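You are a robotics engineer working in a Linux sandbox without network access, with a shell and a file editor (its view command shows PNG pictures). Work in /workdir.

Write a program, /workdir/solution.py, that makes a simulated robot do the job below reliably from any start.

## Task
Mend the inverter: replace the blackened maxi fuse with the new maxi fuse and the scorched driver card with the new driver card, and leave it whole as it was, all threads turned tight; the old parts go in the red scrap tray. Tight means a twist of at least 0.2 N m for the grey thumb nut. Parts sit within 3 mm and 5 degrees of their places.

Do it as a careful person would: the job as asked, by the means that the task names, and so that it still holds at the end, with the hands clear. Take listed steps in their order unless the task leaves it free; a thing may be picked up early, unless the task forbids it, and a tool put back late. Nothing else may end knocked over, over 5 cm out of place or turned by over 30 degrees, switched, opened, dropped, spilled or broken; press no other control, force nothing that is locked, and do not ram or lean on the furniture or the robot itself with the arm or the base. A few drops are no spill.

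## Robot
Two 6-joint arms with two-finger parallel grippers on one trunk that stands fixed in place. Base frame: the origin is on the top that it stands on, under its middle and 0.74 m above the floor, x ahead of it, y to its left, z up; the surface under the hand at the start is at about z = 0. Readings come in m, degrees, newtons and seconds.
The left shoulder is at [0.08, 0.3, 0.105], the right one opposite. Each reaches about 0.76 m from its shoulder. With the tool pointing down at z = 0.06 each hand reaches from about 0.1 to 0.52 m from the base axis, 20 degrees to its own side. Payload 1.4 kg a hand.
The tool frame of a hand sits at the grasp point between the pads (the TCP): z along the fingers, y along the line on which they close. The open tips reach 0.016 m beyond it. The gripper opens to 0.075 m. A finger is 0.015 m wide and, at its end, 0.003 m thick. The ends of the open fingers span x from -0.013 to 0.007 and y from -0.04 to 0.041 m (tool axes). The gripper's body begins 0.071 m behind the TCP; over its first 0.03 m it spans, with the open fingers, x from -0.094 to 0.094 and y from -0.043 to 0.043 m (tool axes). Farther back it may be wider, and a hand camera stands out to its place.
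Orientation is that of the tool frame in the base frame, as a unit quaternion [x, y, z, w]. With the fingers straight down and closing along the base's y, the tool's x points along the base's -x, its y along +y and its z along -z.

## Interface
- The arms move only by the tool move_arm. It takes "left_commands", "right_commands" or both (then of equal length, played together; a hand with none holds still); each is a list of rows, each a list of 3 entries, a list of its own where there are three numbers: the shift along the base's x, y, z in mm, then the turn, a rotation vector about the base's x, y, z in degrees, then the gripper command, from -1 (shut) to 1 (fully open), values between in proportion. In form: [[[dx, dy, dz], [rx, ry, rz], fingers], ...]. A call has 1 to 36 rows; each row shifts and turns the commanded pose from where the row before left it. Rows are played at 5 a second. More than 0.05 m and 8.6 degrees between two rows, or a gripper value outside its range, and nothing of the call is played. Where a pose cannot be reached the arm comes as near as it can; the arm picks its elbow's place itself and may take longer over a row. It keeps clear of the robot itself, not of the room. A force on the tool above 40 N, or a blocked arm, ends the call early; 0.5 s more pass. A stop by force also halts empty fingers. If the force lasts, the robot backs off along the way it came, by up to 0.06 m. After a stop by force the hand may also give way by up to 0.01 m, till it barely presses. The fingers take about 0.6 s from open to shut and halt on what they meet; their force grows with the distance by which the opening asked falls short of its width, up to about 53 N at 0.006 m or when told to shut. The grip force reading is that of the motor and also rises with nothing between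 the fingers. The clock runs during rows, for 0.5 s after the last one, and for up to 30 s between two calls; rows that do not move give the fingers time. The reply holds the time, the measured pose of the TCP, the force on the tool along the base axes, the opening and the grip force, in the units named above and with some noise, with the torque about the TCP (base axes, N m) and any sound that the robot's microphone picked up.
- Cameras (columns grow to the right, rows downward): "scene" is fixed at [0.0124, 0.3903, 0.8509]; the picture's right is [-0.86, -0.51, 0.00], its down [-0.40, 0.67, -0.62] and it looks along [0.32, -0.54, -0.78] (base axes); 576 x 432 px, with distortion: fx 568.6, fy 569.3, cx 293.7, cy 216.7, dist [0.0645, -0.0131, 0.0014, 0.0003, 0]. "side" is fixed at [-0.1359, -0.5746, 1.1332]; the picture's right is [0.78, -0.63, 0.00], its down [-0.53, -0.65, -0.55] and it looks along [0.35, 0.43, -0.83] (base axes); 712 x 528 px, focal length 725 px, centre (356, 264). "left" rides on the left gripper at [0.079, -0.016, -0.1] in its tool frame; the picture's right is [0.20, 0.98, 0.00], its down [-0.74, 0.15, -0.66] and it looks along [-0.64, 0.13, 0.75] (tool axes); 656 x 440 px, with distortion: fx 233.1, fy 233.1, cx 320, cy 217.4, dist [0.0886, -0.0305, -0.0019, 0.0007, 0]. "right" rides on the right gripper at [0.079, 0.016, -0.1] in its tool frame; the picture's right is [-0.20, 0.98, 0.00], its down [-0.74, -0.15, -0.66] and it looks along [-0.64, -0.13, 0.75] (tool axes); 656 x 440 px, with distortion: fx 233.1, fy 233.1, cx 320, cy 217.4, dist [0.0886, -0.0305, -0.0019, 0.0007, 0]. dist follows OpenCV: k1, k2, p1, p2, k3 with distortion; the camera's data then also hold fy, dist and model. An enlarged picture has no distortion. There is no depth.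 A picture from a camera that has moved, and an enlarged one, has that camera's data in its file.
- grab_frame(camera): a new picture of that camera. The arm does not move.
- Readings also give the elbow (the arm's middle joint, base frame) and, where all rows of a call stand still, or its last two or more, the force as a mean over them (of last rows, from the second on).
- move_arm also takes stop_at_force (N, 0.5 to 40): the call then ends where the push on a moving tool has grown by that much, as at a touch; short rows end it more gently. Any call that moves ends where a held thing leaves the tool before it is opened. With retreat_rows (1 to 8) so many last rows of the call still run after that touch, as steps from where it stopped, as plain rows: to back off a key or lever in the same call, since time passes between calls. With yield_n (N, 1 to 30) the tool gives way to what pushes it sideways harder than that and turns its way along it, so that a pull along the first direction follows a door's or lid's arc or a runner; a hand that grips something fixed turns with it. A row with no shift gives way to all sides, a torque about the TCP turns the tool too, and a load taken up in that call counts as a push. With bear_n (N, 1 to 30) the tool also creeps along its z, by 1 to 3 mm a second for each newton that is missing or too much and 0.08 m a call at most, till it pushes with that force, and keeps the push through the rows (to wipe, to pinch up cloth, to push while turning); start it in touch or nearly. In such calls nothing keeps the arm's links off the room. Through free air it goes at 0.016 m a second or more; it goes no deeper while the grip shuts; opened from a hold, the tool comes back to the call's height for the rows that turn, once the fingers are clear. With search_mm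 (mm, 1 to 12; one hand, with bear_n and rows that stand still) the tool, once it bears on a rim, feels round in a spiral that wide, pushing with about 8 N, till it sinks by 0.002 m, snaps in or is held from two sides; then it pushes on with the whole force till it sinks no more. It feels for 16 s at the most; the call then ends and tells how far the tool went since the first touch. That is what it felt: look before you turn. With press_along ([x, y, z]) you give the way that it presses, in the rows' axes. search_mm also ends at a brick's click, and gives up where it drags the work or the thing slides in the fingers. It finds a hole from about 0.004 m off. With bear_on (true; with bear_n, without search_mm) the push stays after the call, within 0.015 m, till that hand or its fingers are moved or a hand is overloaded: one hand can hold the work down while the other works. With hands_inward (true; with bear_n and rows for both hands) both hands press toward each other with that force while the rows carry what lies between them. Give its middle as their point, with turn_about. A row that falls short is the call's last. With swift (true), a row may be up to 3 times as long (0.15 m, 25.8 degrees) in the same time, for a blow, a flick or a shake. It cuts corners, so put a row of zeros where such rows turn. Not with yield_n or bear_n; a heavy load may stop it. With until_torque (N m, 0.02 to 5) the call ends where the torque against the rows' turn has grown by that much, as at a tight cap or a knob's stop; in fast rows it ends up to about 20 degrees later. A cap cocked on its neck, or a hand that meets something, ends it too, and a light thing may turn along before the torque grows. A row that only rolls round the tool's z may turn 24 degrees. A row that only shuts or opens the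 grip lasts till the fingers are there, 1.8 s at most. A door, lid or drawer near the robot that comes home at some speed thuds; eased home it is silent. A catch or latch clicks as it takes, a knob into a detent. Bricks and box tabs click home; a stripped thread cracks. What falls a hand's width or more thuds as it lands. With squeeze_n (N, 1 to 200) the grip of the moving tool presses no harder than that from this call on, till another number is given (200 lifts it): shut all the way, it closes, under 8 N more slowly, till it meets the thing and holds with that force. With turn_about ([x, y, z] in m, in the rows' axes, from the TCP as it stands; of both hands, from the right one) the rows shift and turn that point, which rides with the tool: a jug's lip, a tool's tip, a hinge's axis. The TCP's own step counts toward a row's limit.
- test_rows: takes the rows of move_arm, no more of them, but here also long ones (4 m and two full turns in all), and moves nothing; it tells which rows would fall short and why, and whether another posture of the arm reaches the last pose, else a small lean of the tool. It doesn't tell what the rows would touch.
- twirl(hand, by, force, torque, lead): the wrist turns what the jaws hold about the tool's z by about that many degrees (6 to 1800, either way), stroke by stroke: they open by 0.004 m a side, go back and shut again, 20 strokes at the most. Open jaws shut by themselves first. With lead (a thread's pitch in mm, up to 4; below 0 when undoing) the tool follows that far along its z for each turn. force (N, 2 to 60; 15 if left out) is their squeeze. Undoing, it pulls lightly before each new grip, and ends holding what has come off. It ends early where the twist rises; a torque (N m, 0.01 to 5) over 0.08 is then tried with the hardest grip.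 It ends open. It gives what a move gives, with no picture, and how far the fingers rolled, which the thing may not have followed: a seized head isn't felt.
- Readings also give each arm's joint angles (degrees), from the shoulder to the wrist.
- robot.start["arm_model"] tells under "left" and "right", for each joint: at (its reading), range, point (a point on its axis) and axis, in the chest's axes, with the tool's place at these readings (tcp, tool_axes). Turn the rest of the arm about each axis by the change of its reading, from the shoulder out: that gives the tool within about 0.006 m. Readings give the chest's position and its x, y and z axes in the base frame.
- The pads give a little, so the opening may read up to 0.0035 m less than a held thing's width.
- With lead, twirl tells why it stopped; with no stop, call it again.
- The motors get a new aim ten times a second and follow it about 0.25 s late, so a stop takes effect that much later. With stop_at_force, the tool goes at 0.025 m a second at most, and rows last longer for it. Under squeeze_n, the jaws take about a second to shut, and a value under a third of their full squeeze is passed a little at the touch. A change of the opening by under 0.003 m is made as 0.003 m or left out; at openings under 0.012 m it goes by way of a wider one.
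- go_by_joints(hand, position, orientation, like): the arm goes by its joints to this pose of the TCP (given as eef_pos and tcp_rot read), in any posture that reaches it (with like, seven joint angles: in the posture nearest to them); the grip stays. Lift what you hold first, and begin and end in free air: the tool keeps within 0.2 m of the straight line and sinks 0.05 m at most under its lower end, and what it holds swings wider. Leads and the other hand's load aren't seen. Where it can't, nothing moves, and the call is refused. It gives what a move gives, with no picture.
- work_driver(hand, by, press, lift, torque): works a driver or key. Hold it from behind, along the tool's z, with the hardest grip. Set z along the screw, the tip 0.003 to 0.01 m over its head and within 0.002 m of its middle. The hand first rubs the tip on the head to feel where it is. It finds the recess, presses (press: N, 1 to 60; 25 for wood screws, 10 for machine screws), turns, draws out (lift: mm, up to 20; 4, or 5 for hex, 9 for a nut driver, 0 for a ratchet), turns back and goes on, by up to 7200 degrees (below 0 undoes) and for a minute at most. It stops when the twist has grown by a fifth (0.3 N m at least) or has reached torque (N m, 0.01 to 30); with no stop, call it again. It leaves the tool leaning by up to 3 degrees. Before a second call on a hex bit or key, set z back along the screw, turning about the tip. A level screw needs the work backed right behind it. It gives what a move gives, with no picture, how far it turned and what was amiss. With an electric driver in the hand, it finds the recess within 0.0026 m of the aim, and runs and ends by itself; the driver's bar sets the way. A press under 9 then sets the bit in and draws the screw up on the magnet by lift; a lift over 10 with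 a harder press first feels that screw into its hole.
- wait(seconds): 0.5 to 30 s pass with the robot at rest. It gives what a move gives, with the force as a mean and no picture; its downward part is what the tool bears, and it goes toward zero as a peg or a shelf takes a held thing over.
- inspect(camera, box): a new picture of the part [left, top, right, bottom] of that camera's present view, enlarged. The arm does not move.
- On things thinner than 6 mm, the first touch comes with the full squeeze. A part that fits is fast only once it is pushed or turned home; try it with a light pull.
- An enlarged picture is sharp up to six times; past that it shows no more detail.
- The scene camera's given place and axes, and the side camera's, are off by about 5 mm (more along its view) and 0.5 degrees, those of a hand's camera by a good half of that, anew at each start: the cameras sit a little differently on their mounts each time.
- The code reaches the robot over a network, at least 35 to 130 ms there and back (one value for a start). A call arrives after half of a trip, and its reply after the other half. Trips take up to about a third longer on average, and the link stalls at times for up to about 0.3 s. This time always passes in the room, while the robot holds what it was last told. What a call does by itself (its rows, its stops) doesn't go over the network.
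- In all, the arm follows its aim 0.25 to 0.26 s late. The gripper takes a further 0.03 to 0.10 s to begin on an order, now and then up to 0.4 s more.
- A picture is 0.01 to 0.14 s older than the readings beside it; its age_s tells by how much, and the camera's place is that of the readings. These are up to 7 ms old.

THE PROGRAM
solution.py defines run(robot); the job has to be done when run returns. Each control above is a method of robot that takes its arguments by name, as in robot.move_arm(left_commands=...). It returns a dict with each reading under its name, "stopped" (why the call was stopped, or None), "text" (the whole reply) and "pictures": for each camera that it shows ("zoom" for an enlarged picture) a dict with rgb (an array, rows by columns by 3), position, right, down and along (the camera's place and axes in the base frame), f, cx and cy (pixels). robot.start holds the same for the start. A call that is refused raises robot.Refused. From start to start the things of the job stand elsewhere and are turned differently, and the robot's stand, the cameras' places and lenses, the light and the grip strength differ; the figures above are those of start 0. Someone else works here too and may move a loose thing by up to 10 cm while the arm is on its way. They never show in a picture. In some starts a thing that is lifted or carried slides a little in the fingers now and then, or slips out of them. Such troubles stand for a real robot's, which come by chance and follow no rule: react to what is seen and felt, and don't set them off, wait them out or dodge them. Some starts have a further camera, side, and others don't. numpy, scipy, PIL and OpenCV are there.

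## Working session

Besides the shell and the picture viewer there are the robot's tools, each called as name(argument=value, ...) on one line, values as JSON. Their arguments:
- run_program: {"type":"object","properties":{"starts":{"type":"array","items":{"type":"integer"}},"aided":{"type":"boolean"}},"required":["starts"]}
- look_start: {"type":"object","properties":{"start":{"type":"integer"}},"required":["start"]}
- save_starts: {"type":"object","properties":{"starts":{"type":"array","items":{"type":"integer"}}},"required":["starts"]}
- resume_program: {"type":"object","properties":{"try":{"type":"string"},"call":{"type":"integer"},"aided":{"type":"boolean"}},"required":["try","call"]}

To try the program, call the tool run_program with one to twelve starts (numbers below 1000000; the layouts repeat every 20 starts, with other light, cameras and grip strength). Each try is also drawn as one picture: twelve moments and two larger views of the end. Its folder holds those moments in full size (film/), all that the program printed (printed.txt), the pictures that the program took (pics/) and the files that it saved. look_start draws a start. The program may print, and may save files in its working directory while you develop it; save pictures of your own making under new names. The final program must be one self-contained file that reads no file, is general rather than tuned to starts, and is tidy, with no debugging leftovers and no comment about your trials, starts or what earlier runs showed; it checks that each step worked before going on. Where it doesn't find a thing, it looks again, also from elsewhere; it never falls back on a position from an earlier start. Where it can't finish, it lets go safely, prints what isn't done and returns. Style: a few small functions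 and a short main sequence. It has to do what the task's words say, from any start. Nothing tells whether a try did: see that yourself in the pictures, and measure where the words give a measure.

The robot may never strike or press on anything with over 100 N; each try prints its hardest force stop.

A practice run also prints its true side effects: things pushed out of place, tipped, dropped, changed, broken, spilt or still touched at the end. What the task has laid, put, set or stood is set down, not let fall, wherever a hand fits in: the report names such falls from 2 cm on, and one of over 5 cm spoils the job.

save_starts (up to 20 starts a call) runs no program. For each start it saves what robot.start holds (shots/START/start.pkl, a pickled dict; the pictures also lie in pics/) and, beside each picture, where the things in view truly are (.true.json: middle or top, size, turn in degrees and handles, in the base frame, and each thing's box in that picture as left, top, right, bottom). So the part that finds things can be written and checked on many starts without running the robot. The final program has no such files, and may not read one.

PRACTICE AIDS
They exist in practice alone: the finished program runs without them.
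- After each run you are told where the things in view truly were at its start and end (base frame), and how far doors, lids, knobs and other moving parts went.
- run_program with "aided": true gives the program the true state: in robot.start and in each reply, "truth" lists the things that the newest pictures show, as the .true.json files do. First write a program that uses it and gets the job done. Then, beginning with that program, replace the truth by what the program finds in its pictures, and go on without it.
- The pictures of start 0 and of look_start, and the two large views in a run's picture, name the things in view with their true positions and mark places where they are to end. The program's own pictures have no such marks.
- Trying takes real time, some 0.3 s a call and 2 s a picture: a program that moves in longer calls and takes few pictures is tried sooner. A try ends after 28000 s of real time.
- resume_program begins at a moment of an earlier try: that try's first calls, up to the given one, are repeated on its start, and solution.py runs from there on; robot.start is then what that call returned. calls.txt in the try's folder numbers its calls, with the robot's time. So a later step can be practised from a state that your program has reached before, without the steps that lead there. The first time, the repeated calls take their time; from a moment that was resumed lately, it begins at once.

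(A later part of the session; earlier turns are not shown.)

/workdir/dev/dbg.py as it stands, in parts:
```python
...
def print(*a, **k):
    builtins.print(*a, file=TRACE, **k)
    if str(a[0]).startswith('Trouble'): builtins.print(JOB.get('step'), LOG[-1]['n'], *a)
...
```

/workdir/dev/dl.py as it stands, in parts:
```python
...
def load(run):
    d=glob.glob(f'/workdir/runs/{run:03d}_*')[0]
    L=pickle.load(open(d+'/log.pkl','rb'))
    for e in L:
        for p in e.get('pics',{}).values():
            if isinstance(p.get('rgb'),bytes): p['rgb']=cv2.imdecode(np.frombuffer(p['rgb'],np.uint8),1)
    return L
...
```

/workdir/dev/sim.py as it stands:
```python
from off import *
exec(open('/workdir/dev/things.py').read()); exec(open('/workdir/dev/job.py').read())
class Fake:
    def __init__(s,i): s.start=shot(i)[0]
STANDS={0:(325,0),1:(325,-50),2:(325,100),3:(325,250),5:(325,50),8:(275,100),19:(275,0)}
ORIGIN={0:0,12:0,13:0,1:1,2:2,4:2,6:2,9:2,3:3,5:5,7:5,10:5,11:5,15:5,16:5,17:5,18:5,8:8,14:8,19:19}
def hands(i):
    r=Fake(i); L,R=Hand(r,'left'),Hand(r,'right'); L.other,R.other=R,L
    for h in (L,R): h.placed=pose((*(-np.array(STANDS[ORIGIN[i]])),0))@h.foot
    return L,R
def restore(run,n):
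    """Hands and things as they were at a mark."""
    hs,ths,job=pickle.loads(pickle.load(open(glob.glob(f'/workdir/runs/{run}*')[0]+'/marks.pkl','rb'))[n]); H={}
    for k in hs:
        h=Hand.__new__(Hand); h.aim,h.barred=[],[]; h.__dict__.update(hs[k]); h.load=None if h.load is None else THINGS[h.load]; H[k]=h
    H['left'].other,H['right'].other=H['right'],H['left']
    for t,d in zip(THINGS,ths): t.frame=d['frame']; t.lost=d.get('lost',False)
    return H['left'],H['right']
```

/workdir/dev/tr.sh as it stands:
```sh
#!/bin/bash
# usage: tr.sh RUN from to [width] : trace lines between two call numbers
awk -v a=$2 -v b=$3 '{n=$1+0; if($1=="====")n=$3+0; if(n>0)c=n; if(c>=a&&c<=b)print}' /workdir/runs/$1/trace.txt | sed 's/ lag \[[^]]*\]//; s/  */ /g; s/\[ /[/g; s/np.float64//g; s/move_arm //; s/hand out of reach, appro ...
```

```bash
cd /workdir && dev/tr.sh 030_start41 680 773 190 | head -90
```

```text
680 travel r p[-203.3 -438.2 146.9] e[-0.4 1.8 -3.1][0.5 0.4 0.1] F [0.1 3.5 -4.1] w 67.0 0.0
==== mark 680 plug t=1010
683 travel l p[-23.1 -17. 88.7] e[-1.8 2.3 -6.8][0.8 0.4 0.1] F [5.9 -7.5 3.1] w 10.9 59.3
684 fix l 107 [0.4 -0.6 0.8 -0.1 0.3 -0.3]
685 seen new card 0.61 [-23.7 -21.5 83.2 1.4 0.6 1. ] change [0.2 0.1 -0.1] [0.4 0.1 0.6]
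686 glide l p[-21.2 -17.2 75.3] e[0.3 2. -5. ][0.7 0.6 0.2] F [4.6 -7.3 1.5] w 10.9 59.0
687 seen socket 0.33 [-21.8 -26.4 29.1 -0. -0.1 0.3] change [-0.3 -2.4 0.1] [-0. -0.1 0.3]
694 settle False l p[-22.6 -18.9 79.6] e[-0.7 1.5 -0.8][0.1 -0.3 0. ] F [-1.3 3.8 -2.1] w 10.9 58.5
695 glide l p[-19.8 -23.4 79.6] e[2. -3. 6.2][-1.1 -0.7 0. ] F [0.6 -1.7 2. ] w 10.9 58.8
695 at [2.1 -1.9 14.1 -1.1 -0.7 0. ] [[-18.0, -29.0, 54.0, -90.0, 2]] l p[-19.8 -23.4 79.6] F [0.6 -1.7 2. ] w 10.9 58.8
696 push [-0. -0. -6.] l p[-22. -20.8 73.4] F [1.6 -2.3 4.5] w 10.9 58.6
696 in [-0.5 -1.7 7.9 -0.2 0. 0.3] [[-21.0, -26.0, 49.0, -90.0, 0]] l p[-22. -20.8 73.4] F [1.6 -2.3 4.5] w 10.9 58.6
697 push [-0. -0. -11.] l p[-23. -20.9 72.4] F [1.8 -1.7 11.2] w 10.9 58.9
697 in [-1.5 -1.7 6.8 0. 0.2 0.2] [[-21.0, -26.0, 49.0, -90.0, 0]] l p[-23. -20.9 72.4] F [1.8 -1.7 11.2] w 10.9 58.9
699 seen new card 0.56 [-23. -25.6 69.7 -0.1 0.2 0.4] change [-0. 0.1 0. ] [0.1 0.2 0.2]
700 glide l p[-19.9 -18.2 84.5] e[1.7 0.3 3.4][-0.4 -0.2 0.2] F [-1.1 -0.1 -2. ] w 10.9 59.5
701 seen socket 0.83 [-22.8 -24.6 29.4 -0.1 -0.5 0.2] change [-1.3 -0.6 0.4] [-0.1 -0.5 0.2]
708 settle False l p[-23.6 -17.9 81.3] e[0.7 -0.2 -0.2][-0.4 -0.2 -0.1] F [1.2 -0.3 -2.3] w 10.9 59.2
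709 glide l p[-24.5 -21.2 79.2] e[-0.2 -3.5 4.7][-0.8 -0.4 0. ] F [0.1 0.1 2.1] w 10.9 58.6
709 at [-1.1 -2.4 12.6 -0.8 -0.4 0.1] [[-22.0, -27.0, 54.0, -90.0, 2]] l p[-24.5 -21.2 79.2] F [0.1 0.1 2.1] w 10.9 58.6
710 push [-0. -0. -6.] l p[-26.5 -20.9 73.4] F [1.7 -0.2 6.4] w 10.9 59.0
710 in [-4.9 -2.5 7.1 -0.2 -0.4 0. ] [[-25.0, -25.0, 49.0, -90.0, 1]] l p[-26.5 -20.9 73.4] F [1.7 -0.2 6.4] w 10.9 59.0
711 push [-0. -0. -11.] l p[-27.8 -20.8 71.9] F [-1.3 5.2 9. ] w 10.9 59.3
711 in [-6.2 -2.4 5.6 0. -0.2 -0. ] [[-25.0, -25.0, 49.0, -90.0, 1]] l p[-27.8 -20.8 71.9] F [-1.3 5.2 9. ] w 10.9 59.3
712 push [-0. -0. -16.] l p[-28.9 -21.3 70.9] F [0.6 0.4 17.2] w 10.9 59.7
712 in [-7.3 -2.8 4.6 0.3 -0.4 -0.2] [[-25.0, -25.0, 49.0, -90.0, 1]] l p[-28.9 -21.3 70.9] F [0.6 0.4 17.2] w 10.9 59.7
713 push [-0. -0. -21.] l p[-29.7 -21.9 69.5] F [0.5 3. 20.8] w 10.9 58.8
713 in [-8.1 -3.5 3.2 0.4 -0.4 -0.3] [[-25.0, -25.0, 49.0, -90.0, 1]] l p[-29.7 -21.9 69.5] F [0.5 3. 20.8] w 10.9 58.8
714 push [-0. -0. -26.] l p[-30.7 -20.5 64.4] F [-0.2 4. 25. ] w 10.9 59.1
714 in [-9.1 -2. -2. 1.3 0.1 -0.3] [[-25.0, -26.0, 49.0, -90.0, 1]] l p[-30.7 -20.5 64.4] F [-0.2 4. 25. ] w 10.9 59.1
715 push [-0. -0. -30.] l p[-31.2 -20.9 62.3] F [-0.6 5.6 29. ] w 10.9 59.1
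715 in [-9.6 -2.3 -4.2 1.6 0.3 -0.4] [[-25.0, -26.0, 49.0, -90.0, 1]] l p[-31.2 -20.9 62.3] F [-0.6 5.6 29. ] w 10.9 59.1
717 seen new card 0.60 [-29.2 -27.6 68.4 0.2 -0.9 -0.2] change [-0. 0.6 0.7] [-0.1 -0.1 0.1]
718 glide l p[-20.4 -17.4 81. ] e[1. 2.5 1.5][-0.1 -0.2 0. ] F [-5.5 7.6 -2.7] w 10.9 59.0
719 seen socket 0.47 [-22.5 -24.3 29. 0.1 -0.3 1.4] change [-1. -0.3 -0. ] [0.1 -0.3 1.4]
723 settle True l p[-22.7 -18. 79.4] e[-0. -0.2 -0.1][0. 0. 0.2] F [5.1 -6.3 2.5] w 10.9 59.1
724 glide l p[-25.3 -16.5 74.5] e[-2.6 1.3 2. ][0.1 0.1 0. ] F [2.1 -4.3 0.1] w 10.9 59.1
724 at [-2.4 3.8 9.8 0.1 0.1 0. ] [[-24.0, -21.0, 49.0, -89.0, 0]] l p[-25.3 -16.5 74.5] F [2.1 -4.3 0.1] w 10.9 59.1
725 push [-0. -0. -6.] l p[-26.4 -16.4 72.6] F [2.4 -4.1 11.2] w 10.9 59.2
725 in [-5. 3.5 7.9 0.3 0. 1.3] [[-24.0, -21.0, 49.0, -89.0, 0]] l p[-26.4 -16.4 72.6] F [2.4 -4.1 11.2] w 10.9 59.2
726 push [-0. -0. -11.] l p[-27.8 -16. 70.9] F [-0.4 0.9 14.2] w 10.9 58.6
726 in [-6.3 3.9 6.1 0.1 -0. 1.1] [[-24.0, -21.0, 49.0, -89.0, 1]] l p[-27.8 -16. 70.9] F [-0.4 0.9 14.2] w 10.9 58.6
728 seen new card 0.57 [-27. -22. 69.5 -0.2 -0.2 1.1] change [0.1 -0.7 -0.8] [0.1 0. 0. ]
729 glide l p[-23.7 -16.6 79.6] e[-2.1 1.8 -1.4][-0.1 0.1 -0.2] F [-4.5 6.9 -3.6] w 10.9 59.0
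730 seen socket 0.16 [-22. -24. 29. 0. 0. 0.] change [-0.5 0. -0. ] [0. 0. 0.]
737 settle False l p[-20.4 -20.1 80.1] e[1.2 -1.6 -0.9][-0.2 -0. -0.1] F [-4.9 8.1 -3.1] w 10.9 59.0
738 glide l p[-19.2 -21.6 75.3] e[2.4 -3.2 1.3][-0.5 -0.5 0.1] F [6. -7.9 1.8] w 10.9 59.3
738 at [2.5 -3.2 9.1 -0.5 -0.5 0.1] [[-18.0, -27.0, 49.0, -90.0, 1]] l p[-19.2 -21.6 75.3] F [6. -7.9 1.8] w 10.9 59.3
739 push [-0. -0. -6.] l p[-20.2 -21.8 73.4] F [3.7 -2.7 6.6] w 10.9 59.1
739 in [1.5 -3.4 7.2 -0.4 -0.3 0.1] [[-18.0, -27.0, 49.0, -90.0, 1]] l p[-20.2 -21.8 73.4] F [3.7 -2.7 6.6] w 10.9 59.1
740 push [-0. -0. -11.] l p[-20.9 -22.1 71.9] F [0.4 1.2 12.4] w 10.9 58.6
740 in [0.7 -3.6 5.8 -0.3 -0. -0. ] [[-18.0, -27.0, 49.0, -90.0, 1]] l p[-20.9 -22.1 71.9] F [0.4 1.2 12.4] w 10.9 58.6
742 seen new card 0.56 [-20.3 -27.4 69.4 -0.4 -0.2 -0. ] change [-0.1 0.8 0.8] [0.1 0. 0. ]
743 glide l p[-20.6 -17.5 78.6] e[1. 1.3 -2. ][0.2 0.1 0.3] F [-0.6 0.4 -4.1] w 10.9 59.6
744 seen socket 0.27 [-22. -27.7 29.1 -0. -0.1 0.3] change [-0.5 -3.7 0.1] [-0. -0.1 0.3]
748 settle True l p[-20.4 -17.3 80.7] e[0.1 0.3 0. ][0.3 0.1 0.2] F [1. -0.8 -0.1] w 10.9 59.4
749 glide l p[-17.5 -21.7 79.5] e[3. -4.1 5.8][-0.9 -0.7 0.1] F [5.2 -6.6 1.5] w 10.9 59.4
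749 at [4.1 -2.9 13.7 -0.9 -0.7 0.1] [[-17.0, -27.0, 54.0, -90.0, 1]] l p[-17.5 -21.7 79.5] F [5.2 -6.6 1.5] w 10.9 59.4
750 push [-0. -0. -6.] l p[-20.8 -17.9 73.6] F [0.1 3.4 1.2] w 10.9 59.1
750 in [0.7 1. 7.7 0.2 0.3 -0.1] [[-20.0, -23.0, 49.0, -90.0, 0]] l p[-20.8 -17.9 73.6] F [0.1 3.4 1.2] w 10.9 59.1
751 push [-0. -0. -11.] l p[-22. -17.4 72.5] F [1.7 -2.9 12. ] w 10.9 58.8
751 in [-0.5 1.4 6.6 0.4 0.4 -0.1] [[-20.0, -23.0, 49.0, -91.0, 0]] l p[-22. -17.4 72.5] F [1.7 -2.9 12. ] w 10.9 58.8
753 seen new card 0.55 [-21.5 -23. 69.8 0.2 0.2 -0.2] change [-0.1 0.5 0.5] [0. 0. -0.]
754 glide l p[-23.3 -15.5 77.4] e[-1.7 2.9 -3.8][0.6 0.5 0. ] F [-0.2 0.9 -4.8] w 10.9 59.1
755 seen socket 0.34 [-22. -26.7 29. -0. -0.1 0.3] change [-0.5 -2.7 0. ] [-0. -0.1 0.3]
762 settle False l p[-22. -20.4 82. ] e[1.2 -1.7 0.8][-0.1 0.2 -0.1] F [-5.1 8.3 -3. ] w 10.9 59.2
763 glide l p[-21.4 -20.6 76.4] e[1.9 -1.9 2.2][-0.5 -0.2 0.2] F [4.7 -7.6 1.9] w 10.9 59.0
763 at [0.9 0.4 10. -0.5 -0.2 0.2] [[-20.0, -26.0, 50.0, -90.0, 1]] l p[-21.4 -20.6 76.4] F [4.7 -7.6 1.9] w 10.9 59.0
764 push [-0. -0. -6.] l p[-23.2 -18.3 74. ] F [1.8 -1.4 5. ] w 10.9 59.0
764 in [-1.6 0. 7.6 0. 0.1 0.8] [[-22.0, -23.0, 49.0, -89.0, 0]] l p[-23.2 -18.3 74. ] F [1.8 -1.4 5. ] w 10.9 59.0
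765 push [-0. -0. -11.] l p[-24.1 -18.3 70.4] F [-0.8 0.6 10.7] w 10.9 59.3
765 in [-2.4 0.1 4. 0.3 0.5 0.6] [[-22.0, -23.0, 47.0, -90.0, 0]] l p[-24.1 -18.3 70.4] F [-0.8 0.6 10.7] w 10.9 59.3
766 !! heard: snap
766 push [-0. -0. -16.] l p[-24.8 -18.9 63.4] F [2.4 -0.1 16.4] w 10.9 58.8
766 in [-3.2 -0.5 -3. 0.9 0.9 0. ] [[-22.0, -24.0, 41.0, -90.0, 1]] l p[-24.8 -18.9 63.4] F [2.4 -0.1 16.4] w 10.9 58.8
767 push [-0. -0. -20.] l p[-25.3 -19.1 62. ] F [-1.3 3.6 19.6] w 10.9 58.9
769 seen new card 0.51 [-24.5 -24.5 61.4 0.6 0.7 -0.2] change [-0.1 1. 1.1] [0. 0.1 0. ]
770 push [0. 0. 5.] l p[-22.6 -19.7 67.7] F [1. -0.8 -7.4] w 10.9 58.9
772 jaws 21 l p[-22.9 -19.1 67. ] F [-2.1 1.9 -2.8] w 20.9 0.0
773 glide l p[-21.3 -21.4 141.2] e[1.6 -2.3 3.2][-0.9 -0.6 -0.3] F [-5.3 7.2 -2.9] w 20.9 0.0
==== mark 773 step 12 put the guard back t=1117
chose gap 4.8 cost 0.3 33.5 yaw -90 pitch 15 [137.2 245.4 35.5] (13.5,)
```

```bash
cd /workdir && dev/tr.sh 030_start41 963 1100 150 | grep -v "^[0-9]* jaws 44" | head -100
```

```text
963 jaws 0 l p[121.5 28. 31.2] F [5.4 -5.6 2.4] w 24.7 58.7
==== mark 963 start_thread t=1390
966 travel l p[51.2 88.3 125.7] e[0.5 1.9 -4.2][0.1 0.6 0.2] F [6.3 -5. 3.1] w 24.7 59.1
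967 fix l 173 [0.3 0. 1.1 0. 0.1 0.2]
968 seen nut 0.76 [52.9 87.9 118.2 -0.9 1.7 -39.4] change [1.4 -0.1 -0.5] [-0.5 1.2 -0. ]
970 fix l 199 [-1.5 0.8 -0.9 0.4 0.1 -0.3]
971 glide l p[52.5 87.2 119.8] e[1.4 3.2 1.4][-0.1 -0.1 0.1] F [-4.2 5.2 -3.2] w 24.7 59.0
978 settle False l p[51.6 84. 118.8] e[0.5 -0.1 0.4][-0.1 -0.2 -0.3] F [-0.8 -0.5 -2.4] w 24.7 58.8
979 glide l p[51.4 83.1 112.7] e[0.4 -1. 3.3][-0.6 -0.5 -0.2] F [-0.3 0.1 1.6] w 24.7 58.9
980 push [-0. -0. -4.] l p[51.8 82. 109.6] F [-1.3 1.7 5.7] w 24.7 59.1
983 push [0. 0. 5.] l p[52.1 87.7 109.3] F [1.4 -2.3 -5.5] w 24.6 59.0
984 push [0. 0. 6.] l p[52. 88.2 109.5] F [-1.5 -0.6 -9.1] w 24.6 58.5
==== mark 986 tighten t=1424
989 settle True l p[50.6 85.2 104.8] e[0.5 1.1 -0.9][-0.6 0.2 -0.1] F [-0.8 2.6 1. ] w 43.6 0.0
990 jaws 23 l p[50.8 85.1 104.6] F [-0.9 1.4 0.7] w 25.1 14.9
991 twist 0.08 l p[52. 88.1 104. ] F [-5.5 1.6 -0.7] w 25.1 14.7
999 settle True l p[51.5 85.2 104.7] e[1.4 1.1 -0.4][-0.8 0.1 0.1] F [-0.5 1. 1.7] w 44.2 0.1
1000 jaws 23 l p[51.3 85.1 104.8] F [2.6 -0.3 2.6] w 25.1 12.2
1001 twist 0.09 l p[51.9 87.9 103.8] F [-7. 4.1 0.1] w 25.1 11.9
1005 settle True l p[49.3 83.9 103.7] e[-0.8 -0.2 -0.8][-0.5 0.4 -0.4] F [-2.7 3.1 -2.3] w 44.2 0.0
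1006 jaws 23 l p[49.7 83.6 104. ] F [0.1 0.4 -0.3] w 25.4 16.7
1007 twist 0.08 l p[53.8 88.7 102.9] F [-5.7 3.4 -0.1] w 25.4 17.0
1012 settle True l p[49.3 84.4 102.7] e[-0.8 0.3 -1.2][-0.6 0.3 -0.2] F [0.3 2.1 -0.9] w 44.4 0.0
1013 jaws 23 l p[50. 84.1 102.7] F [-2.5 2.7 -0.2] w 25.2 17.5
1014 twist 0.10 l p[53.6 89. 101.7] F [-7.2 4.1 0.5] w 25.2 17.1
1018 settle True l p[50.3 85.7 103.4] e[0.1 1.6 0. ][-0.9 0.2 -0.1] F [-1.6 2.6 0.5] w 44.2 0.0
1019 jaws 23 l p[50.3 85.4 103.3] F [-3.6 3.7 -0.6] w 25.1 16.6
1020 twist 0.11 l p[52.5 88.5 102.3] F [-7.7 3. -0.2] w 25.1 17.0
1029 settle False l p[47.7 85.6 96.7] e[-2.4 1.5 -6. ][-0.3 0.5 -0.1] F [5.4 -6. 2.8] w 44.2 0.1
1030 jaws 23 l p[49.7 84.8 97. ] F [3. -3.7 0.3] w 25.2 12.8
1031 twist 0.06 l p[52.8 88.6 96.7] F [-8.2 5.8 -0.2] w 25.2 17.3
1035 settle True l p[51. 85.6 101.9] e[0.9 1.4 -0.3][-0.9 0. 0.1] F [1.6 -0.8 -1.6] w 44.2 0.1
1036 jaws 23 l p[51.2 85.4 102.1] F [2.7 -1.1 -0.6] w 25.3 17.4
1037 twist 0.07 l p[52.5 88.7 100.8] F [-7.3 4.1 -0.4] w 25.3 16.8
1042 settle True l p[50.4 84.9 100.3] e[0.3 0.8 -1.3][-1.1 -0.1 -0.1] F [0.9 0.3 -3. ] w 44.3 0.2
1043 jaws 23 l p[51. 84.4 101. ] F [2.5 -1.7 -0.4] w 25.2 17.0
1044 twist 0.09 l p[53. 88.7 99.5] F [-8.2 4.5 0. ] w 25.2 17.2
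1048 settle True l p[50.6 84.5 99.8] e[0.5 0.3 -1.2][-0.9 0.1 -0.3] F [2.2 -1.3 -0.1] w 44.2 0.2
1049 jaws 23 l p[50.6 84.5 99.9] F [4.6 -4. 1.3] w 25.1 17.2
1050 twist 0.09 l p[53.2 88.9 98.8] F [-7.8 3.3 0.1] w 25.1 16.9
1059 settle False l p[36.3 104.8 97. ] e[-13.8 20.7 -3.3][4.8 3.5 -2.1] F [-13.6 19.8 -3.2] w 43.0 0.1
1060 jaws 23 l p[35.3 100.8 96.4] F [-12.7 17.7 -1.9] w 21.7 0.1
1061 twist 0.04 l p[68.1 95.8 96. ] F [-5.1 4.8 -0.8] w 22.9 0.5
1070 settle False l p[31.2 105.6 96.2] e[-18.9 21.5 -3.6][4.5 4.5 -2.2] F [-13.7 19.4 -2.4] w 42.7 0.1
1071 jaws 23 l p[30.4 101.5 95.1] F [-12.2 16.8 -0.9] w 21.5 0.0
1072 twist 0.05 l p[75. 94. 96.] F [-4. 5. -3.3] w 22.7 0.0
1081 settle False l p[31.3 105.2 96. ] e[-18.8 21.1 -3.7][4.5 4.4 -2.1] F [-14.3 18.9 -2.5] w 42.5 0.0
1082 jaws 20 l p[30.9 101. 95.1] F [-10. 12.5 -0.8] w 19.8 0.0
1083 twist 0.05 l p[32. 102.4 95.1] F [-11.5 10.6 -1.4] w 19.9 0.0
1084 twist 0.08 l p[32.5 102.2 97. ] F [1.6 -0.4 0.5] w 20.0 0.0
1085 twist 0.06 l p[32.1 101.7 96.6] F [3.8 -0.2 2.7] w 20.2 0.1
1086 twist 0.07 l p[31.8 101.4 95.6] F [-7.4 7.6 -1.8] w 20.2 0.1
1089 jaws 23 l p[29.4 104.8 94.2] F [-0.5 -0.4 2.1] w 23.0 0.1
1090 twist 0.05 l p[67.4 95.3 94.9] F [-5.2 5.2 0.3] w 23.3 0.5
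1099 settle False l p[31.6 104.7 96. ] e[-18.5 20.6 -3.8][4.5 4.3 -1.7] F [-11.9 17.1 -2. ] w 43.0 0.1
1100 jaws 20 l p[32. 100.2 94.7] F [-12.6 16.2 -2.4] w 19.2 0.1
```

```bash
cd /workdir && dev/tr.sh 030_start47 1130 1564 150 | grep  "twist\|mark\|Trouble\|!!" | awk '{print $1,$2,$3,$4,$5,$6,$7,$8,$9,$10,$11}' | sed -n 1,70p
```

```text
1130 twist 0.33 r p[-49.7 -86.3 98.5] F [2.9 5.6 2.1]
1131 twist 0.37 r p[-50. -86.4 98.3] F [1.4 3.7 -0.5]
1132 twist 0.37 r p[-50. -86.4 98.4] F [2.6 5.3 0.6]
1133 twist 0.40 r p[-50.2 -86.4 98.4] F [2.5 5.4 1.7]
1134 twist 0.46 r p[-49.9 -86.6 98.4] F [2.9 4.9 2.1]
1135 twist 0.45 r p[-49.7 -86.9 98.3] F [2.5 3.9 1.4]
1136 twist 0.45 r p[-49.7 -87.1 98.2] F [2. 3. 2.3]
1137 twist 0.51 r p[-49.5 -87.1 98.3] F [4.3 4.6 1.2]
1138 twist 0.52 r p[-50. -87.1 98.9] F [4.9 3.7 2.7]
1139 twist 0.48 r p[-49.8 -87.1 98.4] F [2.8 3.1 1.6]
==== mark 1142 step 17 screw a nut on t=1685 
==== mark 1156 start_thread t=1702      
==== mark 1176 tighten t=1732      
1180 twist 0.06 r p[50.7 -85.2 104.2] F [-7.2 -5.6 0.
1185 twist 0.09 r p[50.1 -84.8 103.3] F [-6.8 -5.2 0.1]
1190 twist 0.09 r p[50.7 -85.6 101.8] F [-6.8 -5.4 -0.1]
1195 twist 0.10 r p[50.4 -84.6 101.4] F [-7.2 -6.1 -0.7]
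1200 twist 0.06 r p[50.6 -84.8 101.9] F [-6.1 -5. 0.4]
1205 twist 0.04 r p[50.8 -85.2 100.2] F [-5.6 -4.9 -0.5]
1216 twist 0.08 r p[49.9 -84.4 100.6] F [-6.7 -5.5 -0.4]
1227 twist 0.07 r p[50.7 -85.4 99.6] F [-7.8 -6. -0.8]
1235 twist 0.06 r p[50.1 -85. 100. ] F [-5.8 -5.6
1246 twist 0.06 r p[55.3 -96.3 100.1] F [-6.6 -6.5 -3.4]
1257 twist 0.07 r p[55.2 -93.8 101.4] F [-5.8 -5.5 -2.4]
1268 twist 0.04 r p[59.8 -64.7 102.3] F [3.5 9.7 3.8]
1269 twist 0.06 r p[60.4 -65. 102.3] F [5.6 10.5 4.5]
1270 twist 0.02 r p[61.8 -65. 102.5] F [5.8 11. 3.9]
1271 twist 0.05 r p[62.5 -65.6 102.2] F [6.9 11.1 4.2]
1275 twist 0.09 r p[55.3 -94.9 95.1] F [-6.8 -7.3 -1.8]
1286 twist 0.07 r p[60.5 -64.4 100.7] F [3.5 9.5 3.
1287 twist 0.06 r p[61.3 -64.9 100.8] F [7.1 11.6 3.7]
1288 twist 0.07 r p[62.7 -65.2 100.8] F [6.4 11.3 4.3]
1289 twist 0.03 r p[63.3 -65.4 100.9] F [6.4 10.5 2.4]
1293 twist 0.09 r p[64. -96. 98.9] F [-3.9 -6.8 -1.9]
1304 twist 0.05 r p[59.6 -64.4 101.2] F [0.6 7.9 3.3]
1305 twist 0.06 r p[60.4 -64.6 101. ] F [5.8 11.
1306 twist 0.01 r p[61.2 -65.3 101.1] F [2.4 9.3 2.3]
1307 twist 0.01 r p[61.5 -65.4 101.3] F [4.4 9.5 2.7]
1311 twist 0.10 r p[54.8 -96. 94. ] F [-5.5 -7.2
1322 twist 0.01 r p[59. -64.3 101.3] F [6.1 11.7 5.4]
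1323 twist 0.00 r p[59.6 -64.4 101.1] F [4.9 11.2 5.6]
1324 twist 0.03 r p[60.5 -65.1 101.1] F [5.5 11.1 5.4]
1325 twist 0.04 r p[60.8 -65. 101.1] F [5.4 11.3 4.9]
1327 !! right OOR: row 1 (row 1: the arm can't
1330 twist 0.06 r p[54.3 -95.6 95.3] F [-5.1 -6.3 0.9]
1341 twist 0.04 r p[57.9 -64.5 102.2] F [6.2 11.9 5.
1342 twist 0.06 r p[58.9 -64.8 102.4] F [5.9 11.1 4.7]
1343 twist 0.02 r p[59.2 -64.9 102.2] F [6. 10.6 4.6]
1344 twist 0.05 r p[59.8 -65.1 102.3] F [6.9 10.6 5.
1348 twist 0.09 r p[68.4 -94.3 99.6] F [-2.3 -5.9 0.2]
1359 twist 0.07 r p[58.3 -64.7 101.2] F [6.6 11.5 6.4]
1360 twist 0.03 r p[58.7 -64.8 101.6] F [4.6 12. 5.1]
1361 twist 0.01 r p[59. -65. 101.3] F [1.7 8.1 2.8]
1362 twist 0.10 r p[59.8 -65.1 101. ] F [-3.4 3.3
1364 !! right OOR: row 1 (row 1: the arm can't
1367 twist 0.06 r p[54.6 -96.2 93.4] F [-6.7 -6.3 -0.6]
1378 twist 0.01 r p[57.7 -64.6 101. ] F [4.5 10.8
1379 twist 0.03 r p[58.4 -64.7 101.5] F [6.8 11.3 4.7]
1380 twist 0.02 r p[59.2 -64.6 101.6] F [5.3 11.4 3.
1381 twist 0.08 r p[59.7 -65. 101.5] F [6.5 11.1 3.9]
1385 twist 0.09 r p[68.6 -94.5 99.5] F [-2.6 -7.8 -1.4]
1396 twist 0.01 r p[57.7 -64.7 102. ] F [6.4 11.9
1397 twist 0.04 r p[58.1 -65. 102. ] F [5.5 11.2
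1398 twist 0.02 r p[58.8 -64.8 102. ] F [6.8 11.4
1399 twist 0.04 r p[59.1 -65.1 101.9] F [5.8 10.1 2.7]
1401 !! right OOR: row 1 (row 1: the arm can't
1404 twist 0.07 r p[54.4 -96.4 92.7] F [-5.7 -6.6 -0.8]
1405 !! right OOR: row 1 (row 1: the arm can't
1416 twist 0.01 r p[57.5 -65.4 101.9] F [5.8 11.1 5.
1417 twist 0.02 r p[57.9 -65.6 101.9] F [3.9 11.1 2.8]
```

```bash
cd /workdir && export PYTHONPATH=$PYTHONPATH:/workdir/dev && python3 - <<'E'
import pickle,numpy as np
np.set_printoptions(precision=1,suppress=True,linewidth=200)
for run,side,a,b in (('030_start41','left',1043,1055),('030_start47','right',1226,1240)):
    L=pickle.load(open(f'runs/{run}/log.pkl','rb'))
    for i,e in enumerate(L):
        if a<=e['n']<=b:
            h=L[i+1]['hands'][side]
            rows=e['kw'].get(side+'_commands',[])
            print(e['n'],len(rows),'t %.1f'%e['time'],h['true'][:3,3],h['q'],'w %.1f'%(1000*e[side+'_width']),np.array(e[side+'_wrist_force']),[np.round(1000*np.array(t['centre'])).tolist()+[t.get('tilt')] for t in e.get('truth',[]) if t['name']=='inverter chassis'])
E
```

```text
1043 1 t 1519.0 [ 51.   84.4 101. ] [ 40.8  30.3  69.3  80.7 102.4 106.4] w 25.2 [ 2.5 -1.7 -0.4] [[325.0, -43.0, 48.0, 0]]
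1044 13 t 1522.2 [53.  88.7 99.5] [  39.4   30.9   68.8   82.1   73.5 -109.6] w 25.2 [-8.2  4.5  0. ] [[325.0, -43.0, 48.0, 0]]
1045 1 t 1523.2 [ 56.2  88.3 102.2] [  39.2   30.9   68.1   82.1   73.9 -110.2] w 44.2 [-6.9  3.6 -3. ] [[325.0, -43.0, 48.0, 0]]
1046 13 t 1526.5 [50.8 88.  99.2] [ 40.5  30.6  69.3  81.2 102.5 106.1] w 44.2 [-6.7  4.9 -3.2] [[325.0, -43.0, 48.0, 0]]
1047 3 t 1527.6 [51.3 86.6 99.8] [ 40.6  30.7  69.   81.3 102.4 106.4] w 44.2 [-0.9  0.2  0.4] [[325.0, -43.0, 48.0, 0]]
1048 3 t 1528.8 [50.6 84.5 99.8] [ 40.9  30.5  69.2  80.8 102.5 106.4] w 44.2 [ 2.2 -1.3 -0.1] [[325.0, -43.0, 48.0, 0]]
1049 1 t 1529.8 [50.6 84.5 99.9] [ 40.9  30.5  69.2  80.8 102.5 106.4] w 25.1 [ 4.6 -4.   1.3] [[325.0, -43.0, 48.0, 0]]
1050 13 t 1533.0 [53.2 88.9 98.8] [  39.1   30.6   69.5   81.5   73.1 -109.8] w 25.1 [-7.8  3.3  0.1] [[325.0, -43.0, 48.0, 0]]
1051 1 t 1534.0 [54.4 90.2 98.7] [  39.2   30.6   69.4   81.6   73.9 -110.4] w 44.2 [-3.9  2.  -1. ] [[325.0, -43.0, 48.0, 0]]
1052 13 t 1537.2 [ 28.3 109.5  96.8] [ 40.3  29.8  71.5  85.9 102.8 102.3] w 43.0 [-16.3  15.1  -2.7] [[329.0, -44.0, 52.0, 5]]
1053 3 t 1538.3 [ 27.9 108.1  96.9] [ 40.7  29.8  71.5  85.8 103.2 103.3] w 43.1 [-14.6  15.7  -3.6] [[329.0, -44.0, 53.0, 6]]
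1054 3 t 1539.5 [ 35.1 106.   97.2] [ 41.   30.8  69.9  85.9 104.9 104.2] w 43.0 [-13.7  16.5  -2. ] [[333.0, -44.0, 57.0, 11]]
1055 3 t 1540.7 [ 35.3 105.9  97.1] [ 41.   30.8  70.   85.7 104.7 104.3] w 42.8 [-17.4  20.8  -3.2] [[333.0, -44.0, 58.0, 12]]
1226 1 t 1818.3 [ 51.8 -87.2 100.6] [  40.8   32.    67.5   82.4   77.  -105.8] w 25.5 [1.8 0.2 0.4] [[325.0, 56.0, 48.0, 0]]
1227 12 t 1821.2 [ 50.7 -85.4  99.6] [ 40.5  32.3  67.2  81.5 105.6  96.8] w 25.2 [-7.8 -6.  -0.8] [[325.0, 56.0, 48.0, 0]]
1228 1 t 1822.6 [ 51.3 -85.2  99.5] [ 40.6  32.2  67.3  81.4 105.6  97.1] w 44.1 [-0.1  0.2 -0.1] [[325.0, 56.0, 48.0, 0]]
1229 12 t 1825.6 [ 57.5 -91.6  99.3] [  39.5   32.4   67.1   82.4   77.  -105.4] w 44.1 [-6.5 -4.6 -3.4] [[325.0, 56.0, 48.0, 0]]
1230 3 t 1826.8 [ 52.7 -86.3  98.7] [  40.8   32.3   67.3   82.4   77.1 -105.7] w 44.1 [5.9 3.5 2.3] [[325.0, 56.0, 48.0, 0]]
1231 3 t 1827.9 [ 52.6 -87.1  98.2] [  40.4   32.4   67.4   82.5   77.  -105.7] w 44.1 [5.2 5.8 2.2] [[325.0, 56.0, 48.0, 0]]
1232 3 t 1829.1 [ 52.4 -87.2  99.3] [  40.5   32.2   67.4   82.5   77.2 -105.6] w 44.1 [4.2 4.  0.5] [[325.0, 56.0, 48.0, 0]]
1233 3 t 1830.3 [ 52.4 -87.3 100.1] [  40.4   32.    67.4   82.5   77.1 -105.7] w 44.1 [ 2.1  3.6 -1.5] [[325.0, 56.0, 48.0, 0]]
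1234 1 t 1831.2 [ 52.4 -87.4 101.1] [  40.3   31.9   67.4   82.5   77.  -105.8] w 25.2 [2.4 2.8 0.6] [[325.0, 56.0, 48.0, 0]]
1235 12 t 1834.2 [ 50.1 -85.  100. ] [ 40.5  32.1  67.5  81.3 105.1  97.2] w 25.2 [-5.8 -5.6 -0.7] [[325.0, 56.0, 48.0, 0]]
1236 1 t 1835.6 [ 50.6 -84.7  99.9] [ 40.5  32.   67.6  81.2 105.   97.6] w 44.1 [1.4 1.2 1.5] [[325.0, 56.0, 48.0, 0]]
1237 12 t 1838.5 [ 63.3 -54.9 104.1] [  40.7   32.3   66.7   76.3   71.2 -106.3] w 43.7 [-7.9  0.7 -4. ] [[325.0, 56.0, 48.0, 0]]
1238 3 t 1839.7 [ 62.9 -54.3 104.1] [  40.8   32.2   66.7   76.3   71.3 -106.5] w 43.7 [-1.7  4.3  1.3] [[325.0, 56.0, 48.0, 0]]
1239 3 t 1840.9 [ 62.8 -54.4 104.1] [  40.7   32.3   66.6   76.4   71.3 -105.9] w 43.4 [-2.7  4.4  0. ] [[325.0, 56.0, 48.0, 0]]
1240 3 t 1842.0 [ 62.7 -54.6 103.7] [  40.7   32.1   66.9   76.1   71.4 -105.8] w 43.4 [ 2.3 10.6  4.3] [[325.0, 56.0, 48.0, 0]]
```

```bash
cd /workdir && grep -n "mark" runs/030_start56/trace.txt | sed -n 14,22p | cut -c1-80; dev/tr.sh 030_start56 655 830 200 | sed 's/ l p\[.*F/ F/; s/ w [0-9.]* [0-9.]*$//' | grep -v "push\|glide" | head -90
```

```text
400:==== mark 552 step 10 scrap the old card t=829
426:==== mark 585 discard t=873
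443:==== mark 602 step 11 fit the new card t=894
453:==== mark 617 hand_over t=915
472:==== mark 650 plug t=961
629:==== mark 829 plug t=1163
755:==== mark 980 plug t=1331
871:==== mark 1129 plug t=1495
1057:==== mark 1318 plug t=1707
655 seen new card 0.15 [-25.1 -19.1 96.9 0.4 -1.9 1.3] change [-0.9 5. 3. ] [0.3 -2.1 0.9]
657 seen socket 0.33 [-22. -23.8 29. 0.1 0.3 -0.3] change [-0.6 0.2 0. ] [0.1 0.3 -0.3]
664 settle False F [-4.4 3.9 -2.6]
665 at [-0.6 1.6 8.6 0.2 -0.2 0. ] [[-24.0, -17.0, 52.0, -91.0, 0]] F [-0.9 -0.9 1.7]
666 in [-3. 3.5 4.7 0.7 0.7 -0.3] [[-26.0, -15.0, 49.0, -91.0, 1]] F [0.2 0.5 7.3]
667 in [-3.3 3.3 3.9 0.7 0.9 -0.5] [[-26.0, -15.0, 49.0, -91.0, 1]] F [-0.5 1.4 12.5]
668 in [-3.8 3.4 3.2 0.7 1. -0.6] [[-25.0, -15.0, 49.0, -91.0, 1]] F [-0.2 1.9 17.9]
669 in [-4.4 3.4 2. 0.8 1.1 -0.8] [[-25.0, -15.0, 49.0, -91.0, 1]] F [-1.2 2.6 22.4]
670 in [-5.7 4.3 -2.1 1.3 1.6 -0.9] [[-25.0, -15.0, 49.0, -91.0, 1]] F [0. 0.7 27. ]
671 in [-5.8 4.3 -3.6 1.4 1.7 -0.9] [[-25.0, -15.0, 49.0, -91.0, 1]] F [0.8 0.4 32.5]
673 seen new card 0.09 [-26. -21.5 65.6 0.6 0.9 -0.8] change [-0.9 0.3 0. ] [0.1 0.1 0.2]
678 seen socket 0.68 [-22.3 -24.8 29.3 -0.1 -0.5 0.1] change [-0.7 -0.8 0.3] [-0.1 -0.5 0.1]
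683 settle True F [4.6 -4.4 0.5]
684 at [-1.5 1.7 6.2 0.1 0.2 0.1] [[-26.0, -18.0, 50.0, -90.0, 0]] F [-1.4 -0.2 2.8]
685 in [-9.3 5.5 -5.2 1.3 1.4 0.2] [[-32.0, -13.0, 39.0, -90.0, 2]] F [0.9 -0.6 4.5]
686 in [-10. 5.3 -6.7 1. 1.5 0.1] [[-32.0, -13.0, 39.0, -90.0, 2]] F [1.4 1.4 14.6]
687 in [-10.3 5.2 -7.1 1.1 1.5 0.1] [[-32.0, -13.0, 39.0, -90.0, 2]] F [1.8 0.5 20.3]
688 in [-11.8 6.5 -9.4 1.3 1.7 0. ] [[-32.0, -13.0, 39.0, -90.0, 2]] F [1.8 1.5 24. ]
689 in [-12.4 7. -13.2 1.5 1.9 0. ] [[-32.0, -13.0, 39.0, -90.0, 1]] F [0.9 0.4 28.9]
690 in [-12.7 7. -14.7 1.5 1.8 -0. ] [[-32.0, -13.0, 39.0, -90.0, 1]] F [-2.1 2.9 31.8]
692 seen new card 0.12 [-31.9 -17.5 54.2 2.1 1.2 1.2] change [-0.4 2.1 -1.4] [1.8 0.3 1.2]
697 seen socket 0.70 [-21.8 -24.1 28.9 0. -0.5 0.3] change [-0.2 -0.1 -0.1] [0. -0.5 0.3]
704 settle False F [1. 1.1 0.5]
705 at [0. 2.2 7.5 -0.2 -0.1 0.1] [[-24.0, -17.0, 51.0, -90.0, 1]] F [-0.1 1. 3.1]
706 in [-1.9 1.9 4.6 0.1 -0.2 0.3] [[-24.0, -16.0, 49.0, -90.0, 1]] F [1.4 0. 9.4]
707 in [-2.4 1.9 3.6 0.2 0. 0.1] [[-24.0, -16.0, 49.0, -90.0, 1]] F [-0.4 2.6 11.8]
708 in [-3. 1.8 2.8 0.3 0.1 -0. ] [[-24.0, -16.0, 49.0, -90.0, 1]] F [-0.6 1.8 16.1]
709 in [-3.4 1.6 2.1 0.3 0.3 -0.1] [[-24.0, -16.0, 49.0, -90.0, 1]] F [-1.1 1.9 21. ]
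710 in [-5.1 2.7 -3.4 1. 0.9 -0.3] [[-24.0, -16.0, 49.0, -90.0, 1]] F [0.8 2.1 24.7]
711 in [-5.2 2.5 -4.1 1.1 0.9 -0.3] [[-24.0, -16.0, 49.0, -90.0, 1]] F [-1.5 4.6 30.5]
713 seen new card 0.20 [-26. -19.1 68.7 1.9 0.7 0.1] change [-2. 4.7 3.3] [1.8 1. 0.4]
718 seen socket 0.59 [-22. -25. 28.6 -0. -0.4 0.4] change [-0.4 -1. -0.4] [-0. -0.4 0.4]
725 settle False F [3. -2. 1.8]
726 at [-0.5 -2.1 9.1 0.1 0. 0.1] [[-24.0, -22.0, 52.0, -89.0, 1]] F [0.9 -0.5 2.4]
727 in [-2.7 -3.1 4.5 0.5 0.2 0.3] [[-25.0, -21.0, 49.0, -90.0, 1]] F [-1.2 3.5 6.6]
728 in [-3.5 -3.6 3.2 0.5 0.3 0.3] [[-25.0, -21.0, 49.0, -90.0, 1]] F [-1.1 3.3 12.4]
729 in [-3.6 -3.9 2.4 0.6 0.4 0.2] [[-25.0, -21.0, 49.0, -90.0, 1]] F [-1.5 3.5 17.4]
730 in [-4.1 -4.1 0.9 0.8 0.6 -0. ] [[-25.0, -21.0, 49.0, -90.0, 1]] F [-0.2 3.5 23.7]
731 in [-5.7 -3.1 -3.7 1.5 1.4 -0.4] [[-25.0, -22.0, 49.0, -90.0, 1]] F [-0.2 3.8 25.2]
732 in [-5.8 -2.9 -4.4 1.5 1.5 -0.4] [[-25.0, -22.0, 49.0, -90.0, 1]] F [-3.2 5.6 30.7]
734 seen new card 0.21 [-24.9 -31.5 62.9 -0.5 1.4 -0.6] change [-0.5 -2.7 -2.2] [-1.3 0.9 -0.1]
739 seen socket 0.58 [-21.5 -23.6 28.9 0. -0.1 1.7] change [0. 0.4 -0.1] [0. -0.1 1.7]
744 settle True F [4.8 -4.3 1.2]
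745 at [-0.4 1.9 8.7 -0.1 0. -0.3] [[-24.0, -16.0, 52.0, -89.0, 1]] F [0.7 -1.8 2.6]
746 in [-3.9 4.9 4.8 0.4 0.6 1.3] [[-27.0, -13.0, 49.0, -89.0, 2]] F [2.8 -2. 7.1]
747 in [-4.7 4.8 3.3 0.4 0.7 1.2] [[-27.0, -13.0, 49.0, -89.0, 1]] F [3.8 -2.7 13.5]
748 in [-5.2 4.6 2.6 0.2 0.6 1.2] [[-27.0, -13.0, 49.0, -89.0, 1]] F [3. 0.2 18.7]
749 in [-7. 5.9 0.4 0.3 0.7 1.1] [[-27.0, -13.0, 48.0, -89.0, 1]] F [1.9 -0.4 21.8]
750 in [-8.1 6.9 -2.2 0.1 0.5 1. ] [[-27.0, -13.0, 48.0, -89.0, 1]] F [1.5 1.6 25.5]
751 !! stopped in row 3 (left hand): the force on the tool passed its limit at 40 N (the readings are from after the stop); the commanded pose is now the measured one
752 in [-5.9 4.2 -3.4 -0.2 -0.7 0.5] [[-29.0, -13.0, 41.0, -90.0, 9]] F [0.2 -1.7 1. ]
754 seen new card 0.22 [-29. -21.1 59.6 -1. -0.8 3.1] change [-1. -0.6 1.7] [-0.9 0.1 2.8]
759 seen socket 0.75 [-21.9 -24.7 28.6 -0. -0.6 0.4] change [-0.4 -0.7 -0.4] [-0. -0.6 0.4]
766 settle False F [-4. 3.3 -2.8]
767 at [-2.3 4.6 7.5 0.5 0.4 0.1] [[-26.0, -12.0, 51.0, -90.0, 9]] F [3. -1. 4.]
768 in [-3.5 4.1 5.9 0.5 -0.1 0.5] [[-26.0, -12.0, 51.0, -90.0, 9]] F [3.2 -3.2 8.8]
769 in [-4.3 3.5 5. 0.5 0.1 0.4] [[-26.0, -12.0, 51.0, -90.0, 9]] F [0.3 1.4 11.1]
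771 seen new card 0.19 [-25.8 -20.1 69.9 -0.2 0.2 0.9] change [-0.3 0.4 2.5] [-0.6 0.3 0.5]
773 seen socket 0.23 [-21.2 -24.3 29.1 0. 0.2 0.4] change [0.3 -0.3 0.1] [0. 0.2 0.4]
780 settle False F [-4. 3.4 -1. ]
781 at [-0.1 0. 7.5 -0.1 -0.1 0. ] [[-23.0, -17.0, 51.0, -90.0, 9]] F [-0.2 -0.6 1.5]
782 in [-0.5 0.6 6.4 -0. -0. 0. ] [[-23.0, -17.0, 51.0, -90.0, 9]] F [-1.8 -0.1 9.4]
783 in [-0.9 0.2 5.8 -0.1 0.1 -0.1] [[-23.0, -17.0, 51.0, -90.0, 9]] F [1. -1.1 15. ]
785 seen new card 0.30 [-24.1 -19.5 73.4 1. 1. -1.2] change [-2.1 4.7 5.4] [1.2 1. -1.1]
787 seen socket 0.60 [-22.4 -23.8 29.2 -0.1 -0.1 -0.3] change [-0.9 0.2 0.2] [-0.1 -0.1 -0.3]
794 settle False F [4.2 -2.8 -0.1]
795 at [0.9 3.2 9.9 -0.2 -0.3 -0. ] [[-23.0, -15.0, 53.0, -90.0, 9]] F [0.7 -0.2 2.8]
796 in [-1.3 4.6 7.5 0.1 -0.1 -0.3] [[-24.0, -14.0, 51.0, -90.0, 9]] F [0.7 -1.5 7.7]
797 in [-2.4 3.6 6.8 0.1 0.1 -0.5] [[-24.0, -14.0, 51.0, -90.0, 9]] F [0. 2.4 12.4]
799 seen new card 0.20 [-24.8 -17.6 72.8 1.1 -0.5 0.2] change [-1. 3.2 3.9] [1.1 -0.4 0.6]
801 seen socket 0.31 [-21.8 -24.5 29.2 -0. 0.4 -0.4] change [-0.4 -0.5 0.2] [-0. 0.4 -0.4]
808 settle False F [-3.9 1.6 -0.7]
809 at [1.1 -2.5 8.6 -0.4 -0.3 0.1] [[-22.0, -21.0, 51.0, -91.0, 8]] F [-0.3 -0.5 2.5]
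810 in [-0.4 -3. 6.9 -0.2 0.3 -0.7] [[-22.0, -21.0, 50.0, -91.0, 9]] F [-2.2 2.4 6.9]
811 in [-1.4 -3.4 6. 0.1 0.2 -1.1] [[-22.0, -21.0, 50.0, -91.0, 9]] F [-1. 3.8 11.9]
813 seen new card 0.22 [-22.5 -24.9 72.5 1.2 -0.5 -0.3] change [-0.9 3.2 3.9] [1.1 -0.2 0.8]
815 seen socket 0.64 [-21.6 -24. 29.1 0. -0.4 0.2] change [-0. -0. 0.1] [0. -0.4 0.2]
821 settle True F [3.5 -2.6 -0.9]
822 at [-0.1 -1.7 11.7 -0.6 -0.8 0. ] [[-23.0, -20.0, 54.0, -90.0, 8]] F [-1.2 -0.9 1.5]
823 in [-1.2 -1.7 7.8 -0.2 -0.7 0.1] [[-23.0, -20.0, 51.0, -90.0, 9]] F [-1.2 1. 4.8]
824 in [-1.6 -1.7 6.5 -0.1 -0.4 0.1] [[-23.0, -20.0, 51.0, -90.0, 9]] F [-2.1 3. 9.9]
826 seen new card 0.22 [-23.6 -22.7 73.3 0.6 -0.9 0.6] change [-1.2 3.3 4.2] [0.7 -0.4 0.6]
Trouble: the new card does not go in.
==== mark 829 plug t=1163
```

```bash
cd /workdir && export PYTHONPATH=$PYTHONPATH:/workdir/dev && dev/tr.sh 030_start56 602 657 200 | grep -v "^[0-9]* fix" | head -40; cat dev/seen.py; python3 dev/seen.py 030_start56 3 520 $(grep "seen new card" runs/030_start56/trace.txt | awk '$1>616 && $1<720 {printf "%s ",$1}')
```

```text
602 covered 2240 r p[87.8 -193.4 137.6] F [-9.2 -3.4 -4.5] w 74.8 0.1
==== mark 602 step 11 fit the new card t=894
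chose gap 6.0 cost 0.6 64.0 yaw -254 pitch 26 [-66. -327.5 26.2] ((49.6),)
604 travel r p[-65.8 -328.4 55.8] e[0.2 -0.9 -0.4][-0. 0.1 0. ] F [-0.4 -1.9 2.6] w 63.7 0.1
606 seen new card 0.84 [-69.4 -317.7 16.8 -51.4 -68.2 -60.5] change [-0.4 -0.6 1.9] [-0.6 0.2 -0.1]
607 glide r p[-67.6 -330.2 46.1] e[-1.2 -2.2 -0. ][-0. 0.3 -0.1] F [0.3 0.2 2.4] w 63.7 0.0
614 settle False r p[-66.7 -327.4 46.4] e[-0.3 0.7 0.3][-0.1 -0.5 -0.1] F [3.5 -0.3 0.6] w 63.7 0.1
615 glide r p[-65.6 -329. 28.8] e[0.8 -0.9 0.7][-0. -0.3 -0.4] F [-0.3 1.1 2.2] w 63.7 0.0
616 jaws 0 r p[-65.6 -328.8 28.7] F [0. 0.2 4.3] w 49.1 50.7
617 glide r p[-64.8 -331.3 56.7] e[0.9 -2.4 -2. ][0.1 0. -0.3] F [0. 1.7 -3.1] w 49.1 51.2
==== mark 617 hand_over t=915
620 travel r p[-153.9 -104.6 119.8] e[-0.6 -1.3 -0.2][-0.6 0.4 -0. ] F [0.7 -0.7 2.8] w 49.1 50.9
621 seen new card 0.65 [-156.5 -90.3 112.5 -42.5 -50.1 -70.9] change [0.8 -0.5 0. ] [-0.5 -0.2 -0.1]
chose gap 8.0 cost 0.0 23.0 yaw -168 pitch 6 [-152. -85.6 114.5] (12,)
624 travel l p[-162.1 -33.7 142.3] e[-0.9 0.2 -1.3][0.8 0.5 0. ] F [-1.2 0.5 2.4] w 23.5 0.0
625 glide l p[-162.2 -33. 145.1] e[-1. 0.9 1.6][-0. -0.1 0. ] F [-0.3 -2.5 2.5] w 23.5 0.0
626 seen new card 0.66 [-156.3 -88.2 110.9 -42. -50.8 -70.9] change [0.4 2.1 -1.5] [-0. -0.6 0.4]
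627 glide l p[-157.8 -61.8 124.4] e[-1.6 -0.6 -1.1][0.7 0.4 0. ] F [1.8 1.5 3.7] w 23.5 0.0
628 seen new card 0.68 [-157.7 -89.5 110.1 -42.6 -50.5 -71.4] change [-1.6 -1.3 -0.8] [-0.1 0.2 -0.8]
629 glide l p[-155.5 -69.1 118.4] e[0.1 2. -1.4][0.7 0.1 0.2] F [-1.6 0.6 2.8] w 23.5 0.1
630 seen new card 0.69 [-157.8 -89.8 109.6 -42.9 -50.3 -71.4] change [-0.2 -0.3 -0.5] [-0.1 0.2 -0.1]
637 settle False l p[-154.7 -71.2 119.6] e[1. 0.1 0.3][0.8 -0.2 0.2] F [-1.2 2.9 -1.8] w 23.5 0.1
638 glide l p[-151.3 -82.5 107.4] e[2. 2.6 -4.2][1.1 0.5 0.6] F [1.3 2.5 2.5] w 23.5 0.1
639 seen new card 0.39 [-163.7 -95.8 108. -43. -49.9 -71.5] change [-5.9 -6. -1.7] [0.2 0.3 -0.2]
646 settle False l p[-158.8 -91.3 110.6] e[0.3 -0.1 0.5][0.7 0.2 -0.6] F [0.7 1.3 1.6] w 23.5 0.0
647 jaws 0 l p[-159.6 -90.5 108.4] F [1.3 1.9 2.1] w 11.1 51.2
648 jaws 67 r p[-155.2 -105.3 116.7] F [0.2 -1.3 1.4] w 67.1 0.1
649 glide r p[-148.1 -141.6 149.5] e[0.2 -1.2 -2.2][-0.3 -0.1 -0.4] F [-1.5 2.6 -3.2] w 67.1 0.0
650 travel r p[-80.9 -440.2 147. ] e[1. -0.2 -3. ][0.1 0.3 0.2] F [-3. 2.2 -4.4] w 67.1 0.0
==== mark 650 plug t=961
653 travel l p[-25.5 -19.1 97.6] e[-2.2 -0.1 2.5][-0. 0.2 0.1] F [-0.4 -0.2 1.8] w 11.1 51.2
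655 seen new card 0.15 [-25.1 -19.1 96.9 0.4 -1.9 1.3] change [-0.9 5. 3. ] [0.3 -2.1 0.9]
656 glide l p[-24.2 -19. 83.5] e[-0.9 0.1 3.6][-0.1 -0.2 -0.1] F [-0.9 -0.1 2.2] w 11.1 51.2
657 seen socket 0.33 [-22. -23.8 29. 0.1 0.3 -0.3] change [-0.6 0.2 0. ] [0.1 0.3 -0.3]
from sim import *
L=loadd(sys.argv[1]); want=[int(a) for a in sys.argv[4:]]; ims=[]
for e in L:
    if e['pics'] and e['call'] in('inspect','grab_frame') and (e['n'] in want or (not want and e['call']=='inspect')):
        p=pic(e); im=p.rgb.astype(np.uint8)
        if 'seen' in e:
            th=(THINGS+list(SOCKETS.values()))[e['seen'][0]]; p.frame=e['seen'][2]; h=e['hands'][e['kw']['camera']]
            im=overlay(th,p,e['seen'][1],fingers_of(h))
        cv2.putText(im,f"{e['n']} {e['seen'][3] if 'seen' in e else 0:.2f}",(5,30),0,1,(255,255,0),2); ims.append(im)
sheet(ims,int(sys.argv[2]),w=int(sys.argv[3]))
```

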